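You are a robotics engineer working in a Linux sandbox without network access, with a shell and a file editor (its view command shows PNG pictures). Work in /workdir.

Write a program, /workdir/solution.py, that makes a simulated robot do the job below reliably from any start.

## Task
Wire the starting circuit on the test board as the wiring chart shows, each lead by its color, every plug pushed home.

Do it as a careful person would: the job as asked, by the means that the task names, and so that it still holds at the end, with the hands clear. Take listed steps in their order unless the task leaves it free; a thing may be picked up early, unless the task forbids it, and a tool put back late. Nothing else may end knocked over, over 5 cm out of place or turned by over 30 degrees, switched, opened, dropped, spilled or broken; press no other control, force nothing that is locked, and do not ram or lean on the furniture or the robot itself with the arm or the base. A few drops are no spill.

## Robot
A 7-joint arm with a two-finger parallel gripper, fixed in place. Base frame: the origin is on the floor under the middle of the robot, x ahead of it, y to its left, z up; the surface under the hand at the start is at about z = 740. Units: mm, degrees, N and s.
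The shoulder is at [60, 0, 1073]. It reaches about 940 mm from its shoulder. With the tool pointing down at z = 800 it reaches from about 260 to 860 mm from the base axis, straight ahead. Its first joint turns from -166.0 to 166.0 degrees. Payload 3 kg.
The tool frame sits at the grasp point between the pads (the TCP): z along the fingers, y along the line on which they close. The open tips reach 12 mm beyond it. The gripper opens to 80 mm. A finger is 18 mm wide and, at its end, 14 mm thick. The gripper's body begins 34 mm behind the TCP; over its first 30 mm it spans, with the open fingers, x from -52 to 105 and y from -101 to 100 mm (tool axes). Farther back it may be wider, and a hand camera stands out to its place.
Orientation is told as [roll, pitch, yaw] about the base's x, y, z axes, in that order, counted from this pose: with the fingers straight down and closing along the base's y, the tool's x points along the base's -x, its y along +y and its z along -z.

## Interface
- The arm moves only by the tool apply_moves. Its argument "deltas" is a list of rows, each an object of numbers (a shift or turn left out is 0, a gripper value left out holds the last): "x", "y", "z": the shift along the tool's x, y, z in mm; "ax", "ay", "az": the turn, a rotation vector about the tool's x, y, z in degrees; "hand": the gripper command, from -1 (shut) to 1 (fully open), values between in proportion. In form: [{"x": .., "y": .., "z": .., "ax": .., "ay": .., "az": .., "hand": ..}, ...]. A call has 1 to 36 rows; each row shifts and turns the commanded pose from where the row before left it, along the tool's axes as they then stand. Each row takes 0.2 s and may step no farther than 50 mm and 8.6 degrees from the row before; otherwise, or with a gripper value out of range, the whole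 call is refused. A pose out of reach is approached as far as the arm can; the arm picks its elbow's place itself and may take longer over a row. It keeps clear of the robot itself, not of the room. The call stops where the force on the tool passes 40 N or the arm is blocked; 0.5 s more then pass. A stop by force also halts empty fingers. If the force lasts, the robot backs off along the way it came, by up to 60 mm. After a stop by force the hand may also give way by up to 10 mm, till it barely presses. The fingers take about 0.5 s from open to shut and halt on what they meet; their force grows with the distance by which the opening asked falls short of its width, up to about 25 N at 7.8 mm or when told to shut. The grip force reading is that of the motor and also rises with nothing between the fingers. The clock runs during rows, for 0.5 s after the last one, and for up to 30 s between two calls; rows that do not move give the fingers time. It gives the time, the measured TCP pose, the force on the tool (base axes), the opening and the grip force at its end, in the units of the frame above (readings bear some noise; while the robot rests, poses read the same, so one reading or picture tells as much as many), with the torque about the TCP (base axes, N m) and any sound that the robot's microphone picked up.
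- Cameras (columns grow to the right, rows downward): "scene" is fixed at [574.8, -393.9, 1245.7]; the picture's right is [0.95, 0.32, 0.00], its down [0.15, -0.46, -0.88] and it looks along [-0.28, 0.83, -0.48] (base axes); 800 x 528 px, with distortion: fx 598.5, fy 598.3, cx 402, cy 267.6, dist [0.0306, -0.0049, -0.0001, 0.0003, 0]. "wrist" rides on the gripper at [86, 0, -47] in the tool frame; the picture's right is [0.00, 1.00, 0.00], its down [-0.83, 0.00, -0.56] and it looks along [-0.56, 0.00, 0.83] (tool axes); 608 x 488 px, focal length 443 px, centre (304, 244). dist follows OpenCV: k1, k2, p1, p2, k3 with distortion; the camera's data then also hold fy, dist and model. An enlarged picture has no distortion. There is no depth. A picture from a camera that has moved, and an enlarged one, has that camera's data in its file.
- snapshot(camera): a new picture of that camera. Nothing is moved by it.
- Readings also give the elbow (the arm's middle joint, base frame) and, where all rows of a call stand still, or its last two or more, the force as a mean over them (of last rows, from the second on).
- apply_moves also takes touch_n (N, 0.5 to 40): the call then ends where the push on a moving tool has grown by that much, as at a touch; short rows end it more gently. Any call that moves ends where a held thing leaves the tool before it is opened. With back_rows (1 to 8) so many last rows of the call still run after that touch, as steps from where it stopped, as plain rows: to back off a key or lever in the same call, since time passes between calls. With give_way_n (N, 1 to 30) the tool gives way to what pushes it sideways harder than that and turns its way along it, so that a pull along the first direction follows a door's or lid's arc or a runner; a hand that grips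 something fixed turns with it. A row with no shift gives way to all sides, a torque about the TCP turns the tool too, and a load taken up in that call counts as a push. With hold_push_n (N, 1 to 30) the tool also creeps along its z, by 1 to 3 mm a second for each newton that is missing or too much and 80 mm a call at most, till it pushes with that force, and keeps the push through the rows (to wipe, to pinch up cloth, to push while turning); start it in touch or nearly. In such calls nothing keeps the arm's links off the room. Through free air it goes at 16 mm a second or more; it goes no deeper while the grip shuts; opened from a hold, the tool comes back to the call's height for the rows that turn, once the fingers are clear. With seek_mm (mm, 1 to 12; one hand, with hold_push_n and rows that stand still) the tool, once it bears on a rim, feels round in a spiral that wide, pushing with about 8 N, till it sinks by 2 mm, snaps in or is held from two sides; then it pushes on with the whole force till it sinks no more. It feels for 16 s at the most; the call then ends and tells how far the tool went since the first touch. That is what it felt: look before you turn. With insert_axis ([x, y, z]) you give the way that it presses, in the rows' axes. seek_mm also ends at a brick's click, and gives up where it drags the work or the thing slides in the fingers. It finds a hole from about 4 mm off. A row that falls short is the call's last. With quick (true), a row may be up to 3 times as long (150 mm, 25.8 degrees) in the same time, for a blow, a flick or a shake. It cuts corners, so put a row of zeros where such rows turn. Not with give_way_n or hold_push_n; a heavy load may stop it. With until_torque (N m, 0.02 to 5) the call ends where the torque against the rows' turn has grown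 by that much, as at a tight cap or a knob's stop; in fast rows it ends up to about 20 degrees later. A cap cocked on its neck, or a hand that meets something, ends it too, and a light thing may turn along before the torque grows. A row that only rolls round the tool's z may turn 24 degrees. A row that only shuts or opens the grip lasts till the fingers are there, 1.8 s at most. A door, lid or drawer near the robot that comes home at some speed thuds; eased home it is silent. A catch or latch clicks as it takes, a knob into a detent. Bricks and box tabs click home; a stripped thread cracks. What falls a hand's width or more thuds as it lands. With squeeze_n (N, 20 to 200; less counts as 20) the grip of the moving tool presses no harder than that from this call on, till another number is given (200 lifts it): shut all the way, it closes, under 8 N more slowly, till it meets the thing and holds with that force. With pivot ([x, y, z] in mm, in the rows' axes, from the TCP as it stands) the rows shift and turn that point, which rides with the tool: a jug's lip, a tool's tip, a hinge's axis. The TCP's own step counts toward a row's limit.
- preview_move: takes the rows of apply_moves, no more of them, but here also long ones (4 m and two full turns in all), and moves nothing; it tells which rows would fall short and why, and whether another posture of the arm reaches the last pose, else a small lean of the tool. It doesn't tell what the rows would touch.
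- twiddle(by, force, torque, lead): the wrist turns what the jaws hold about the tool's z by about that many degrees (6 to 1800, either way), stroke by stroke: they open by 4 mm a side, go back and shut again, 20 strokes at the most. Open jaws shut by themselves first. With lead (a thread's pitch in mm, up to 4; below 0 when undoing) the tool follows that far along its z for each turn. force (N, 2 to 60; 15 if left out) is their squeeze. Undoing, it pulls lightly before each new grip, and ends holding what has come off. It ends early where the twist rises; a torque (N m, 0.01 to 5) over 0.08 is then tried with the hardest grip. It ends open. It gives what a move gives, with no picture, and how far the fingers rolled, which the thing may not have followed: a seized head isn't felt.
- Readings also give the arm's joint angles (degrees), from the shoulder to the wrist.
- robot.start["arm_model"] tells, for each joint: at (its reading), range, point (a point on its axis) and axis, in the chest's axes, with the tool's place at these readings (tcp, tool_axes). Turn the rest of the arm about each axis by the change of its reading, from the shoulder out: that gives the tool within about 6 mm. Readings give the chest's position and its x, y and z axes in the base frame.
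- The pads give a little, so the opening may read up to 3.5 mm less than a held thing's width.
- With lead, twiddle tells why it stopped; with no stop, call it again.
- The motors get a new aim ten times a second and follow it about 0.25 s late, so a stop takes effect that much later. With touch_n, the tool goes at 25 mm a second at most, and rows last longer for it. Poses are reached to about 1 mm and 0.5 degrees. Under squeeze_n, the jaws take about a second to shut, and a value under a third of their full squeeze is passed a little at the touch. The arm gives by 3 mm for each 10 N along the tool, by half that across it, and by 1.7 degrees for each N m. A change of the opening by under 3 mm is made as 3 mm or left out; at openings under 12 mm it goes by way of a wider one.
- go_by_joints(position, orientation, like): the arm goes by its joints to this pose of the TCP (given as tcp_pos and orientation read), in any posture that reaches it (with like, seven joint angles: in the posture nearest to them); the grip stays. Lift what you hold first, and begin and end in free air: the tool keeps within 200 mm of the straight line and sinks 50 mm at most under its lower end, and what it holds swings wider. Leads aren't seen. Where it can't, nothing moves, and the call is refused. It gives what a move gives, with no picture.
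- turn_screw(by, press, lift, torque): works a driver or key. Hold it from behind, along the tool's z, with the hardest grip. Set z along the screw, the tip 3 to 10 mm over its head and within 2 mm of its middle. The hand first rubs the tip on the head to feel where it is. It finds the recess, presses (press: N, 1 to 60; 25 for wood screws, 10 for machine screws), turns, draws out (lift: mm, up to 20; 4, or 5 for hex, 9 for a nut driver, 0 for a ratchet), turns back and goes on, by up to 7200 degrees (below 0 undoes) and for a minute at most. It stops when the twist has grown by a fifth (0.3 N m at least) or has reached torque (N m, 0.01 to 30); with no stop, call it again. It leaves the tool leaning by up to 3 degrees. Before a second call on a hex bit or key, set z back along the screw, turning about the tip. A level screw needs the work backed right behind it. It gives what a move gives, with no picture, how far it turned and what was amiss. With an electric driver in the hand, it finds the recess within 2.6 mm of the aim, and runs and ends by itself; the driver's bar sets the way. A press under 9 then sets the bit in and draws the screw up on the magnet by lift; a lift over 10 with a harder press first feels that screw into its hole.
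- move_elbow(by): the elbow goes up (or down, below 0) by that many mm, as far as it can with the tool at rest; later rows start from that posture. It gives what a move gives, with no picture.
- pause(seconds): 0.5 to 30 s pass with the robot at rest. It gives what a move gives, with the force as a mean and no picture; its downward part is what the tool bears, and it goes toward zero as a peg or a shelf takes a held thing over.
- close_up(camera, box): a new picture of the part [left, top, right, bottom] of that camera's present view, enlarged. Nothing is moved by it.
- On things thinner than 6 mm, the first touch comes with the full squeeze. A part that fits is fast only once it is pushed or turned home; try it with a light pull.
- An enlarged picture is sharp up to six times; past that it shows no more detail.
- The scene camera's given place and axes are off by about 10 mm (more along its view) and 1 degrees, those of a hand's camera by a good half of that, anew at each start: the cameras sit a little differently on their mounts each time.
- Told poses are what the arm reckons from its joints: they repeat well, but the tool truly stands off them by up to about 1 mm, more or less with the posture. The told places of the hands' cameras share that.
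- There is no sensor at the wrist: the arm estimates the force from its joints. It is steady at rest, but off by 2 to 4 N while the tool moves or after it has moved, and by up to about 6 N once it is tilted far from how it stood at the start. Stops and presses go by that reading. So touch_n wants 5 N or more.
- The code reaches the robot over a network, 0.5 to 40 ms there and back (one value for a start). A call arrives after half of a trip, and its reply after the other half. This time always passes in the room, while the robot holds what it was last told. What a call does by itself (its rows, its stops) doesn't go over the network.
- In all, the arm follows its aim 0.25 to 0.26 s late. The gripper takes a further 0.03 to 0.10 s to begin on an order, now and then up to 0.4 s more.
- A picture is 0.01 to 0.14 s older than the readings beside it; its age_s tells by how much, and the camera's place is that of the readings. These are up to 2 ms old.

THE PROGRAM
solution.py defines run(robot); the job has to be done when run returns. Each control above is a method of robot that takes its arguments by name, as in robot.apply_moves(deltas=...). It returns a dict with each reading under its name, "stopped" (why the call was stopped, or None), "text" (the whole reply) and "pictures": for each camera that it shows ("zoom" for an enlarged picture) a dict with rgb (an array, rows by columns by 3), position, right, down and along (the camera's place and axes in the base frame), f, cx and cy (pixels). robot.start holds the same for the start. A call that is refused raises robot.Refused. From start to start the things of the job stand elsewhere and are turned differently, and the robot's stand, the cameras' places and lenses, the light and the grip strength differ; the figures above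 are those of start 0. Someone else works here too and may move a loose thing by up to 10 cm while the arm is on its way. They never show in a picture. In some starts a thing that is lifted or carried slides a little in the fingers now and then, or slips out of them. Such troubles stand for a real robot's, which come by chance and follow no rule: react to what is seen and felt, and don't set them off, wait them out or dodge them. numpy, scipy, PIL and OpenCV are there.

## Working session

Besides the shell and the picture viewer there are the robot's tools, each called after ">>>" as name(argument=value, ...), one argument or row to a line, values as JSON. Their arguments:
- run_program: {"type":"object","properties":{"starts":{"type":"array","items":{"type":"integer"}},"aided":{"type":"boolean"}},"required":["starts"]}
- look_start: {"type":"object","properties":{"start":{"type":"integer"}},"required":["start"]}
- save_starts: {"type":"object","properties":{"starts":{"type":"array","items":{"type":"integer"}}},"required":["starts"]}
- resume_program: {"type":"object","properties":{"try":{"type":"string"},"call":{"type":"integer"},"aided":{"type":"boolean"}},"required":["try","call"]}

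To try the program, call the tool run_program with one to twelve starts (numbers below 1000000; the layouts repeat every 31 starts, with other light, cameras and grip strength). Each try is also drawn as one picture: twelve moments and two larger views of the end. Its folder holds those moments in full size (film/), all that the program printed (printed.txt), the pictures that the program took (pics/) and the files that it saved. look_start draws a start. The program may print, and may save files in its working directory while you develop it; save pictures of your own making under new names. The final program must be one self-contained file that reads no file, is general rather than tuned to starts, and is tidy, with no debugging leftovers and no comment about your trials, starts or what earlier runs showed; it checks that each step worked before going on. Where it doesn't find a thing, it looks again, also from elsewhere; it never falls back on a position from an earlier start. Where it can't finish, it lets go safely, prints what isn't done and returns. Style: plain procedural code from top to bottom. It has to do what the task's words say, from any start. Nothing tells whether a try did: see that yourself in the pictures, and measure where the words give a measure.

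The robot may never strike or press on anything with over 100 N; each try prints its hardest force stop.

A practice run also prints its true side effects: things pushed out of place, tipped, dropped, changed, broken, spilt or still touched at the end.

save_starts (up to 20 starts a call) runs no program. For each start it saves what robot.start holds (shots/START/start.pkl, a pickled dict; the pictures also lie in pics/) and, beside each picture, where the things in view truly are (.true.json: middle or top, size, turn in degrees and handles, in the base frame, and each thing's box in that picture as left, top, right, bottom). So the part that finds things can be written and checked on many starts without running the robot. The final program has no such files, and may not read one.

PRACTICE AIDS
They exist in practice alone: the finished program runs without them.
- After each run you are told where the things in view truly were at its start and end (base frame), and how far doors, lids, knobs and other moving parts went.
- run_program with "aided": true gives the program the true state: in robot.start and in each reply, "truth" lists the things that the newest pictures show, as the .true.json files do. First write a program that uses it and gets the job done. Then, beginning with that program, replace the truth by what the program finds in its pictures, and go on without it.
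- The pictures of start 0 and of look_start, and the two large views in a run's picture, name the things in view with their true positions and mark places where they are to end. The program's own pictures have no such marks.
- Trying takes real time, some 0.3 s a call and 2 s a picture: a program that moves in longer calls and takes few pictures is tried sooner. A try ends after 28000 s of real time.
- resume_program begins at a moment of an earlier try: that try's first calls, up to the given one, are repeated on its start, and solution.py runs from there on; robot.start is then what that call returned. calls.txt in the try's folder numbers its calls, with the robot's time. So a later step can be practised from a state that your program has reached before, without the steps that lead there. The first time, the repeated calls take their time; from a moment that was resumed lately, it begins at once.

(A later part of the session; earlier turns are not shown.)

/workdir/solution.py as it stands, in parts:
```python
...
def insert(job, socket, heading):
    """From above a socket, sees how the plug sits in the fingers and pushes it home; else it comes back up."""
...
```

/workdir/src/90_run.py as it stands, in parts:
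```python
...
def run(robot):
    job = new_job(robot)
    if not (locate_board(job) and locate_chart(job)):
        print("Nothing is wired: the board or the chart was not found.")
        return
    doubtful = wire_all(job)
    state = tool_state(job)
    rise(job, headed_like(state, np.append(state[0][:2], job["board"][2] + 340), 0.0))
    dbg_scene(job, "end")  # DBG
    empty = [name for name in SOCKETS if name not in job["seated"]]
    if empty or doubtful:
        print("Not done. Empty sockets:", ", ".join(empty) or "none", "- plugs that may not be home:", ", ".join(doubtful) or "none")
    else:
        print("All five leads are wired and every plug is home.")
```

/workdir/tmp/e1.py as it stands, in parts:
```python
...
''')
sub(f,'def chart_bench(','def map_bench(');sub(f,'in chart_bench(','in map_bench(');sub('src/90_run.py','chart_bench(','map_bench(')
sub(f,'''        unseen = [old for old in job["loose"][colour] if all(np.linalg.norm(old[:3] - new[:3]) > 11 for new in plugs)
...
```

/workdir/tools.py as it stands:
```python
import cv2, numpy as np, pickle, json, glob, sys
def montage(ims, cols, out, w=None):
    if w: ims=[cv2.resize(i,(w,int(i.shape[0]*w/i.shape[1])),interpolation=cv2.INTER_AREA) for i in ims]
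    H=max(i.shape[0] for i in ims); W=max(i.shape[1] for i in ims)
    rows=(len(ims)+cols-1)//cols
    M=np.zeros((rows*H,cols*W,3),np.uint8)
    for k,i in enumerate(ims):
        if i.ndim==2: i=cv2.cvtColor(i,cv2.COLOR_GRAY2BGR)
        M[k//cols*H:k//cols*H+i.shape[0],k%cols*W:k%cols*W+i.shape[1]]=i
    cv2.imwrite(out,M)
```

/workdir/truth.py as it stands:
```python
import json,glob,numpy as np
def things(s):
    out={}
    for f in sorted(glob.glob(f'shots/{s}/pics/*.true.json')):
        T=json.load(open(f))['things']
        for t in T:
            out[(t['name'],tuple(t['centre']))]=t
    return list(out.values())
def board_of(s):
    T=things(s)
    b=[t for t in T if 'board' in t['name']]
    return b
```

```bash
cd /workdir && python - <<'E'
import sys
sys.path.insert(0,'.')
p='src/90_run.py'
s=open(p).read()
old='''        print("Not done. Empty sockets:", ", ".join(empty) or "none", "- plugs that may not be home:", ", ".join(doubtful) or "none")
'''
new='''        print("Not done. Empty sockets:", ", ".join(empty) or "none")
        print("Plugs that may not be home:", ", ".join(doubtful) or "none")
'''
assert old in s
open(p,'w').write(s.replace(old,new))
E
python final.py; sed -n 1,520p solution.py
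```

```text
unused top: []
undefined in move {'opening', 'step'}
1680 lines; 0 over 120
"""Wires the starting circuit on the test board.

The wrist camera measures the board and reads the wiring chart.  Each plug is taken
from the bench with the hand leaning over its cable, turned upright, and pushed into
its socket until it snaps.  At the end every plug is looked at, and pressed or put in
again if it is not home.  Units: mm, degrees, N.

Board frame: origin on the bench under the middle of the board, u along the
board (left to right on the chart), v toward the chart, z up.
The hand's attitude is a heading (where its camera side points) and a tilt
about the closing line (above 0: camera side raised).  A goal or pose of the hand
is (position, heading, tilt).
"""
from contextlib import suppress

import cv2
import numpy as np
from scipy.optimize import least_squares, linear_sum_assignment
from scipy.spatial.transform import Rotation

# The board: socket mouths, in the order of wiring, and solid parts as (u0, u1, v0, v1, top).
SOCKETS = {
    "BRAKE IN": (91, -45, 43.5), "KEY S": (-91, -45, 43.5),
    "BLADE OUT": (21, -45, 43.5), "SOLENOID COIL": (54, 45, 49.5),
    "BLADE IN": (-21, -45, 43.5), "BRAKE OUT": (133, -45, 43.5),
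    "KEY B": (-133, -45, 43.5), "BATTERY +": (-116, 45, 65.5),
    "SOLENOID GND": (96, 45, 49.5), "BATTERY -": (-74, 45, 65.5),
}
PLATE = (-170, 170, -90, 90, 12)
DARK_BLOCKS = [(-142, -47, 23, 70, 64), (36, 115, 25, 68, 48), (-37, 37, -64, -21, 42)]
GREY_BLOCKS = [(-149, -75, -64, -21, 42), (75, 149, -64, -21, 42)]
FITTINGS = [(115, 149, 28, 63, 47), (149, 162, 33, 58, 35), (-122, -102, -93, -64, 38),
            (-13, 13, -86, -64, 40), (103, 121, -85, -64, 36)]
BENCH_Z = 740.0

# The chart's face: its width, and (v, z) of its foot and top in its own frame.
CHART_WIDTH = 420.0
CHART_FACE = ((-96, 0), (55, 263))
# The leads' colours as the chart prints them: the logs of red, green and blue over those of its grey boxes.
COLOURS = {"white": (0.25, 0.25, 0.25), "black": (-1.0, -1.0, -1.0), "red": (0.25, -0.95, -1.0),
           "green": (-0.8, 0.0, -0.85), "yellow": (0.35, 0.2, -0.9)}

BODY, PIN = 26.0, 14.0  # lengths of a plug's body and pin

LANE = 255.0  # how far from the first socket a lead's free plug is laid
HANG = 440.0  # height of the TCP over the bench at which a lead hangs clear
TETHER = 275.0  # how far a plug may go from the other one once that is seated

LEAN = 49.0  # tilt at which a plug is taken for plugging in
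PLUGGING = (0, LEAN)  # a grip is the hand's turn from the pin's heading, and its tilt
MOVING = [(turn + skew, tilt)  # grips for laying a lead elsewhere
          for skew, tilt in ((0, 0), (0, 22), (-18, 0), (18, 0), (0, -20), (0, 36), (-18, 22), (18, 22))
          for turn in (0, 180)]
GRIP_BACK, GRIP_RISE = 6.0, 9.5  # for plugging in, the TCP lies so far behind the body's middle and above it
HOVER = 40.0  # height of a plug's body over its socket before it is put in
CRUISE = 245.0  # height of the TCP over the bench at which the empty hand travels

UP = np.array([0.0, 0.0, 1.0])
TOOL_DOWN = np.diag([-1.0, 1.0, -1.0])


# ---------------------------------------------------------------- geometry and pictures

def toward(angle):
    return np.array([np.cos(np.radians(angle)), np.sin(np.radians(angle)), 0.0])


def bearing(vector):
    return np.degrees(np.arctan2(vector[1], vector[0]))


def wrap(angle, middle=0.0):
    return (angle - middle + 180.0) % 360.0 - 180.0 + middle


def spin(angle):
    return np.column_stack([toward(angle), toward(angle + 90), UP])


def turned(rotation_vector):
    return cv2.Rodrigues(np.radians(np.asarray(rotation_vector, float)))[0]


def attitude(heading, tilt):
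    sin, cos = np.sin(np.radians(tilt)), np.cos(np.radians(tilt))
    x, z = cos * toward(heading) + sin * UP, sin * toward(heading) - cos * UP
    return np.column_stack([x, np.cross(z, x), z])


def from_board(board, points):
    """board is (x, y, z, yaw) of the board frame."""
    return np.asarray(points, float) @ spin(board[3]).T + board[:3]


def to_board(board, points):
    return (np.asarray(points, float) - board[:3]) @ spin(board[3])


def camera_of(picture, mount=np.zeros(6)):
    """Place and axes of a picture's camera, corrected by a shift and a turn of its mount."""
    axes = np.column_stack([picture["right"], picture["down"], picture["along"]])
    return np.asarray(picture["position"]) + axes @ mount[:3], axes @ turned(mount[3:])


def project(view, points):
    """Pixel indices (column, row) of base-frame points; far off the picture if behind it."""
    local = (np.asarray(points, float) - view["eye"]) @ view["axes"]
    x, y = (local[..., k] / np.maximum(local[..., 2], 1.0) for k in (0, 1))
    if "dist" in view:
        k1, k2, p1, p2, k3 = view["dist"]
        rr = np.minimum(x * x + y * y, 2.0)
        gain = 1 + rr * (k1 + rr * (k2 + rr * k3))
        x, y = (x * gain + 2 * p1 * x * y + p2 * (rr + 2 * x * x),
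                y * gain + 2 * p2 * x * y + p1 * (rr + 2 * y * y))
    return np.stack([view["f"] * x + view["cx"], view.get("fy", view["f"]) * y + view["cy"]], -1) - 0.5


def make_view(picture, mount=np.zeros(6)):
    eye, axes = camera_of(picture, mount)
    return dict(picture, eye=eye, axes=axes)


def sample(image, pixels, outside=0.0):
    """The image's values at an array of pixels of any shape."""
    flat = np.clip(pixels, -1e4, 1e4).astype(np.float32).reshape(-1, 2)
    rows = np.resize(flat, (len(flat) // 2048 + 1, 2048, 2))
    values = cv2.remap(image, rows, None, cv2.INTER_LINEAR, borderValue=(outside,) * 4)
    return values.reshape(-1, *image.shape[2:])[:len(flat)].reshape(pixels.shape[:-1] + image.shape[2:])


def level_grid(middle, half, cell):
    """Square grid of level points; columns run along x and rows along y."""
    steps = np.arange(-round(half / cell), round(half / cell) + 1) * cell
    x, y = np.meshgrid(steps, steps)
    return np.stack([x, y, np.zeros_like(x)], -1) + middle


def ramp(value, zero, one):
    return np.clip((value - zero) / (one - zero), 0.0, 1.0)


def log_colours(view):
    return np.log(view["rgb"].astype(np.float32) + 8.0)


def edge_steps(view, image, points, normals, gap):
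    """By how much the image differs between gap inside and gap outside each point of an outline."""
    return sample(image, project(view, points - gap * normals)) - sample(image, project(view, points + gap * normals))


def climb(scores, start, steps, rounds):
    """Pattern search for the top of a function that scores many points at once: (score, point)."""
    moves = np.stack(np.meshgrid(*[[0, -step, step] if step else [0] for step in steps]), -1).reshape(-1, len(steps))
    best, size = np.array(start, float), 1.0
    for _ in range(rounds):
        values = scores(best + size * moves)
        best = best + size * moves[values.argmax()]
        size *= 0.5 if values.argmax() == 0 else 1.0
        if size < 0.05:
            break
    return float(values.max()), best


def climb_best(scores, starts, count, steps, rounds=30):
    """The highest top reached from the count best of the starts."""
    chosen = starts[np.argsort(-scores(starts), kind="stable")[:count]]
    return max((climb(scores, start, steps, rounds) for start in chosen), key=lambda top: top[0])


# ---------------------------------------------------------------- finding the board

def box_points(box, inset, pitch):
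    u, v = np.meshgrid(np.arange(box[0] + inset, box[1] - inset + 1, pitch),
                       np.arange(box[2] + inset, box[3] - inset + 1, pitch))
    return np.column_stack([u.ravel(), v.ravel(), np.full(u.size, box[4])]).astype(float)


def inside(box, points, margin=0.0):
    return ((points[..., 0] > box[0] - margin) & (points[..., 0] < box[1] + margin)
            & (points[..., 1] > box[2] - margin) & (points[..., 1] < box[3] + margin))


def search_board(view):
    """Best match of the board's pattern of dark blocks, pale plate and wood: (score, board)."""
    logs = cv2.GaussianBlur(log_colours(view), (0, 0), 1.0)
    warmth, light = logs[..., 0] - logs[..., 2], logs.mean(2)
    wooden = warmth > np.percentile(warmth, 55)
    grey = ramp(warmth - np.median(warmth[wooden]), -0.25, -0.45)
    light = light - np.median(light[wooden])
    plate = box_points(PLATE, 6, 8)
    for box in DARK_BLOCKS + GREY_BLOCKS + FITTINGS:
        plate = plate[~inside(box, plate, 10)]
    rim = box_points((-195, 195, -115, 115, 6), 0, 10)
    groups = [(box_points(box, 5, 6), grey * ramp(light, -0.1, -0.35), 0.12) for box in DARK_BLOCKS]
    groups += [(box_points(box, 5, 6), grey * ramp(light, 0.45, 0.25), 0.08) for box in GREY_BLOCKS]
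    groups += [(plate, grey * ramp(light, -0.05, 0.15), 0.26), (rim[~inside(PLATE, rim, 8)], 1 - grey, 0.22)]
    cell, reach = 5.0, 48
    grid = level_grid(BENCH_Z * UP, 1000, cell)
    maps = [sample(image.astype(np.float32), project(view, grid + points[0, 2] * UP)) for points, image, _ in groups]
    facing, distance = bearing(np.moveaxis(grid, 2, 0)) - 90, np.hypot(grid[..., 0], grid[..., 1])
    in_reach = (distance > 300) & (distance < 800) & (maps[0] + maps[-1] + maps[-2] > 0)
    best = (0.0, None)
    for yaw in range(-180, 180, 3):
        allowed = (np.abs(wrap(facing - yaw)) < 60) & in_reach
        if not allowed.any():
            continue
        total = 0.0
        for (points, _, weight), image in zip(groups, maps):
            kernel = np.zeros((2 * reach + 1, 2 * reach + 1), np.float32)
            cells = np.rint(points @ spin(yaw).T / cell).astype(int) + reach
            np.add.at(kernel, (cells[:, 1], cells[:, 0]), weight / len(points))
            total = total + cv2.filter2D(image, -1, kernel, borderType=cv2.BORDER_CONSTANT)
        top = np.unravel_index(np.argmax(total * allowed), total.shape)
        if total[top] > best[0]:
            best = (float(total[top]), np.append(grid[top], yaw))
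    return best


# ---------------------------------------------------------------- the arm and its clearance

def swing_of(position, heading, tilt):
    """Heading counted from the way back to the robot, in the turn that the wrist allows."""
    return wrap(heading - bearing(position) - 180.0, 45.0 - 0.9 * tilt)


def swung(position, swing, tilt):
    """The goal with that swing, as far as the last joint allows it."""
    return position, bearing(position) + 180 + np.clip(swing, -104 - 1.35 * tilt, 198 - 0.8 * tilt), tilt


def headed_like(goal, position, tilt):
    """The goal at position with the heading of another, as far as the last joint allows it."""
    return swung(position, swing_of(*goal) + wrap(bearing(goal[0]) - bearing(position)), tilt)


def angle_about(axis, start, end):
    return np.degrees(np.arctan2(np.cross(start, end) @ axis, start @ end))


def posture(job, position, heading, tilt):
    """The elbow-up posture for a pose: joint angles, their margin to limits and a straight wrist, and the forearm."""
    x, _, z = attitude(heading, tilt).T
    out, leaning = toward(bearing(position - job["shoulder"])), abs(tilt) > 20
    forearm = out - UP
    for _ in range(6):
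        offset = forearm if leaning else out
        offset = offset - (offset @ z) * z
        offset /= np.linalg.norm(offset)
        wrist = position - 207 * z - 88 * offset - job["shoulder"]
        reach, out = np.linalg.norm(wrist), toward(bearing(wrist))
        if reach > 715:
            return np.zeros(7), -1.0, np.array([position, position])
        upper = np.arccos(wrist[2] / reach) - np.arccos((326.6 ** 2 + reach ** 2 - 392.8 ** 2) / (2 * 326.6 * reach))
        elbow = 326.6 * (np.sin(upper) * out + np.cos(upper) * UP)
        lower = np.degrees(np.arctan2((wrist - elbow) @ out, (wrist - elbow)[2])) + 12.1
        forearm = np.sin(np.radians(lower)) * out + np.cos(np.radians(lower)) * UP
    lean = np.degrees(upper) - 14.6
    hinge = np.cross(offset, z)
    joints = np.array([bearing(out), lean, 0, lower - lean, angle_about(forearm, np.cross(UP, out), hinge),
                       angle_about(hinge, forearm, z), wrap(angle_about(z, -offset, x), -45)])
    low, high = job["limits"].T
    margin = min((joints - low).min(), (high - joints).min(), joints[3] - 25, 2 * (joints[5] - 10) if leaning else 90)
    return joints, margin, np.linspace(wrist, elbow, 8) + job["shoulder"]


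def prism(outline, y0, y1, pitch=7.0):
    """Points on a solid of the hand: an outline in the tool's x-z plane, drawn along y."""
    outline = np.array(outline, float)
    edge = np.vstack([np.linspace(a, b, int(np.linalg.norm(b - a) / pitch) + 1, endpoint=False)
                      for a, b in zip(outline, np.roll(outline, -1, 0))])
    return np.array([(x, y, z) for y in np.linspace(y0, y1, int((y1 - y0) / pitch) + 2) for x, z in edge])


HAND = np.vstack([
    prism([(-20, -34), (20, -34), (30, -100), (-30, -100)], -102, 102),
    prism([(-52, -46), (-30, -46), (-30, -86), (-52, -86)], -18, 18),
    prism([(96, -50), (115, -75), (92, -90), (74, -65)], -15, 15),
    prism([(80, -72), (88, -84), (30, -108), (28, -94)], -7, 7),
    prism([(-36, -100), (36, -100), (36, -168), (-36, -168)], -94, 105, 12),
    prism([(-48, -108), (48, -108), (50, -285), (-50, -285)], -45, 45, 14)])


def finger_points(opening):
    inner = opening / 2
    finger = np.vstack([prism([(-9, 12), (9, 12), (9, -8), (-9, -8)], inner, inner + 14, 4),
                        prism([(-10, -22), (10, -22), (10, -34), (-10, -34)], inner + 13, inner + 27, 5)])
    return np.vstack([finger, finger * [1, -1, 1]])


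def board_solid(board, box):
    """A box of the board frame as a solid: (middle, axes, half sizes)."""
    middle = from_board(board, [(box[0] + box[1]) / 2, (box[2] + box[3]) / 2, box[4] / 2])
    return middle, spin(board[3]), np.array([box[1] - box[0], box[3] - box[2], box[4]]) / 2


def chart_solid(chart):
    foot, top = np.array(CHART_FACE, float)
    slope = np.append(0.0, top - foot) / np.linalg.norm(top - foot)
    axes = spin(chart[3]) @ np.column_stack([[1, 0, 0], np.cross(slope, [1, 0, 0]), slope])
    middle = from_board(chart, np.append(0.0, (foot + top) / 2)) + 10 * axes[:, 1]
    return middle, axes, np.array([CHART_WIDTH / 2 + 8, 18, np.linalg.norm(top - foot) / 2 + 8])


def distance_to(solids, points):
    """Distance of each point from the nearest solid, below 0 inside one."""
    nearest = np.full(len(points), np.inf)
    for middle, axes, half in solids:
        over = np.abs((points - middle) @ axes) - half
        nearest = np.minimum(nearest, np.linalg.norm(np.maximum(over, 0), axis=1) + np.minimum(over.max(1), 0))
    return nearest


def fixed_solids(job):
    boxes = [PLATE] + DARK_BLOCKS + GREY_BLOCKS + FITTINGS
    for u, v, z in (SOCKETS[name] for name in job["seated"]):
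        boxes.append((u - 7, u + 7, v - 7, v + 7, z + 26))
        boxes.append((u - 3, u + 3, v - 3, v + 3, z + 38))
    return [board_solid(job["board"], box) for box in boxes] + [chart_solid(job["chart"])]


def room_at(job, solids, position, heading, tilt, opening):
    """Clearance of the fingers, clearance of the hand and arm, and the joints' margin at a pose."""
    axes = attitude(heading, tilt)
    _, margin, forearm = posture(job, position, heading, tilt)
    links = min(distance_to(solids, forearm).min(), forearm[:, 2].min() - job["board"][2]) - 80
    hand = distance_to(solids, HAND @ axes.T + position).min()
    return distance_to(solids, finger_points(opening) @ axes.T + position).min(), min(hand, links), margin


# ---------------------------------------------------------------- moving

def tool_pose(job):
    reading = job["reading"]
    return (np.array(reading["tcp_pos"], float),
            Rotation.from_euler("xyz", reading["orientation"], degrees=True).as_matrix() @ TOOL_DOWN)


def tool_state(job):
    """The present position, heading and tilt."""
    position, axes = tool_pose(job)
    return position, bearing(axes[:, 1]) + 90, np.degrees(np.arctan2(axes[2, 0], -axes[2, 2]))


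def rows_through(position, axes, poses):
    rows = []
    for next_position, next_axes in poses:
        turn = Rotation.from_matrix(axes.T @ next_axes).as_rotvec(degrees=True)
        count = int(np.linalg.norm(turn) / 8.4) + 1
        for _ in range(count):
            step = axes.T @ (next_position - position) / count
            rows.append(dict(zip(("x", "y", "z", "ax", "ay", "az"), map(float, [*step, *turn / count]))))
            axes = axes @ turned(turn / count)
        position = next_position
    return rows


def path_through(state, goals, step):
    """States, a row apart, from state through the goals; the heading keeps within the last joint's turn."""
    path = []
    for goal in goals:
        start = np.array([*state[0], swing_of(*state), state[2]])
        change = np.array([*goal[0], swing_of(*goal), goal[2]]) - start
        sweep = abs(change[3] + wrap(bearing(goal[0]) - bearing(state[0])))
        count = int(max(np.linalg.norm(change[:3]) / step, np.hypot(sweep, change[4]) / 6.5)) + 1
        for point in start + np.outer(np.arange(1, count + 1) / count, change):
            path.append((point[:3], bearing(point) + 180 + point[3], point[4]))
        state = goal
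    return path


def send(job, rows, **options):
    """Runs rows and notes what was heard; True if all of them ran."""
    for first in range(0, len(rows), 36):
        try:
            job["reading"] = job["robot"].apply_moves(deltas=rows[first:first + 36], **options)
        except job["robot"].Refused:
            return False
        job["heard"] += " " + str(job["reading"].get("heard", ""))
        job["popped"] |= "pop" in str(job["reading"].get("heard", ""))
        if job["reading"]["stopped"]:
            return False
    return True


def rows_to(job, goals, step=35.0):
    path = path_through(tool_state(job), goals, step)
    return rows_through(*tool_pose(job), [(p, attitude(heading, tilt)) for p, heading, tilt in path])


def move(job, *goals, step=35.0, opening=None, **options):
    """Moves through goals, each (position, heading, tilt); True on arrival."""
    rows = rows_to(job, goals, step)
    if opening is not None:
        rows[0]["hand"] = opening / 40.0 - 1.0
    return send(job, rows, **options) and np.linalg.norm(tool_pose(job)[0] - goals[-1][0]) < 8


def shift(job, vector, step=35.0, **options):
    """Shifts the commanded pose, whatever load the tool bears."""
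    count = int(np.linalg.norm(vector) / step) + 1
    row = dict(zip("xyz", map(float, tool_pose(job)[1].T @ vector / count)))
    return send(job, [row] * count, **options)


def set_grip(job, opening):
    """Sets the opening, again if a stop by force has halted the fingers."""
    for _ in range(2):
        if send(job, [{"hand": opening / 40.0 - 1.0}]):
            break
    return job["reading"]["grip_width"]


def raise_elbow(job):
    if abs(job["reading"]["joint angles"][2]) > 15:
        with suppress(job["robot"].Refused):
            job["reading"] = job["robot"].move_elbow(by=300)


def rise(job, goal):
    """Moves up to goal; where the arm is too folded or too stretched for that, it makes room as well."""
    outward = toward(bearing(goal[0])) * (100 if np.linalg.norm(goal[0][:2]) < 550 else -60)
    return move(job, goal, step=25) or move(job, headed_like(goal, goal[0] + outward, 0.0), step=25)


def travel(job, goal, opening=None):
    """Takes the empty hand to goal: up, across above the leads and the chart, and down."""
    position, heading, tilt = tool_state(job)
    if np.linalg.norm((goal[0] - position)[:2]) < 25 and max(abs(wrap(goal[1] - heading)), abs(goal[2] - tilt)) < 15:
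        return move(job, goal, opening=opening)
    height = BENCH_Z + (CRUISE if "chart" in job else 340)
    while True:
        start = (np.append(position[:2], max(position[2], height)), heading, tilt)
        end = (np.append(goal[0][:2], max(goal[0][2], height)), *goal[1:])
        if height >= BENCH_Z + 340 or all(
                distance_to([chart_solid(job["chart"])], HAND @ attitude(h, t).T + p).min() > 25
                for p, h, t in path_through(start, [end], 35.0)):
            break
        height += 40
    risen = rise(job, start)
    raise_elbow(job)
    if not risen or abs(job["reading"]["joint angles"][2]) > 35:
        reset_posture(job, end)
    if not move(job, end, opening=opening) and not reset_posture(job, end):
        return False
    return move(job, goal)


def reset_posture(job, goal):
    """Goes by the joints to the elbow-up posture of a pose high over the bench."""
    position = np.append(goal[0][:2], max(goal[0][2], BENCH_Z + 380))
    shift(job, UP * max(0.0, BENCH_Z + 380 - tool_pose(job)[0][2]))
    angles = Rotation.from_matrix(attitude(*goal[1:]) @ TOOL_DOWN).as_euler("xyz", degrees=True)
    try:
        job["reading"] = job["robot"].go_by_joints(position=position.tolist(), orientation=angles.tolist(),
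                                                   like=posture(job, position, *goal[1:])[0].tolist())
    except job["robot"].Refused:
        return False
    return not job["reading"]["stopped"] and move(job, goal)


def carry(job, goal):
    """Takes a hanging lead to goal in stages, with the elbow kept up."""
    for stage in path_through(tool_state(job), [goal], 22)[13:-5:14] + [goal]:
        if not move(job, stage, step=22):
            return False
        raise_elbow(job)
    if abs(job["reading"]["joint angles"][2]) > 70 and not reset_posture(job, goal):
        return False
    job["reading"] = job["robot"].pause(seconds=1.5)
    return True


def photograph(job, box=None, steady=False):
    """A view of the wrist camera, enlarged if a box is given."""
    if not steady:
        job["reading"] = job["robot"].pause(seconds=0.5)
    if box is None:
        picture = job["robot"].snapshot(camera="wrist")["pictures"]["wrist"]
    else:
        picture = job["robot"].close_up(camera="wrist", box=[int(edge) for edge in box])["pictures"]["zoom"]
    return make_view(dict(picture, tool=tool_pose(job), opening=job["reading"]["grip_width"]), job["mount"])


def viewpoint(job, target, distance, swing=0.0, tilt=34.0):
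    """The goal at which the wrist camera looks at target from that distance."""
    heading = bearing(target) + 180 + swing
    return target - attitude(heading, tilt) @ (job["eye"] + distance * job["gaze"]), heading, tilt


def look_down(job, target, distance):
    """A view of target from above and from the robot's side of the bench, or None."""
    swing = wrap(job["board"][3] + 90 - bearing(target))
    for tilt in (30, 15, 0, -15):
        goal = viewpoint(job, target, distance, swing, tilt)
        if posture(job, *goal)[1] > 15 and travel(job, goal, opening=80):
            return photograph(job)
    return None


# ---------------------------------------------------------------- measuring the board

def ring_response(view, middle, half, cell):
    """How well a socket's ring, brass or glaring white, fits at each point of a level grid round middle."""
    patch = sample(log_colours(view), project(view, level_grid(middle, half + 9, cell)), np.nan)
    if np.isnan(patch).any():
        return np.zeros((2 * round(half / cell) + 1,) * 2, np.float32)
    radius = np.linalg.norm(level_grid(np.zeros(3), 9, cell), axis=2)
    ring, rest = (radius > 4.0) & (radius < 6.25), (radius < 3.6) | (radius > 6.6) & (radius < 8.0)
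    kernel = (ring / ring.sum() - rest / rest.sum()).astype(np.float32)
    tones = [ramp(tone - np.percentile(tone, 30), 0.05, full).astype(np.float32)
             for tone, full in ((patch[..., 0] - patch[..., 2], 0.6), (patch.mean(2), 0.8))]
    brass, glare = (cv2.matchTemplate(tone, kernel, cv2.TM_CCORR) for tone in tones)
    return brass if brass.max() > 0.4 else glare


def find_ring(view, middle, half):
    """The pixel of the ring's middle, if one shows within half of where it is expected."""
    cell = 0.25
    response = ring_response(view, middle, half, cell)
    if response.max() < 0.4 or response.max() > response[1:-1, 1:-1].max():
```

```bash
cd /workdir; cat off.py
```

```text
from tools import *
from truth import *
import time
for f in sorted(glob.glob('src/*.py')):
    if 'dbg' not in f: exec(open(f).read())
import os
def dbg(*a): os.environ.get("V") and print(*[np.round(x, 2).tolist() if isinstance(x, (np.ndarray, float, np.floating)) else x for x in a])
def load(d,n):
    import gzip; raw=open(f'{d}/v{n:03d}.pkl','rb').read(); D=pickle.loads(gzip.decompress(raw) if raw[:2]==b'\x1f\x8b' else raw); D['pic']['rgb']=cv2.imread(f'{d}/v{n:03d}.png')[...,::-1].copy()
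    return D
def count(d): return len(glob.glob(d+'/v*.pkl'))
def view_of(D):
    r=D['reading']; return make_view(dict(D['pic'],tool=tool_pose(dict(reading=r)),opening=r['grip_width']),D['job']['mount'])
```

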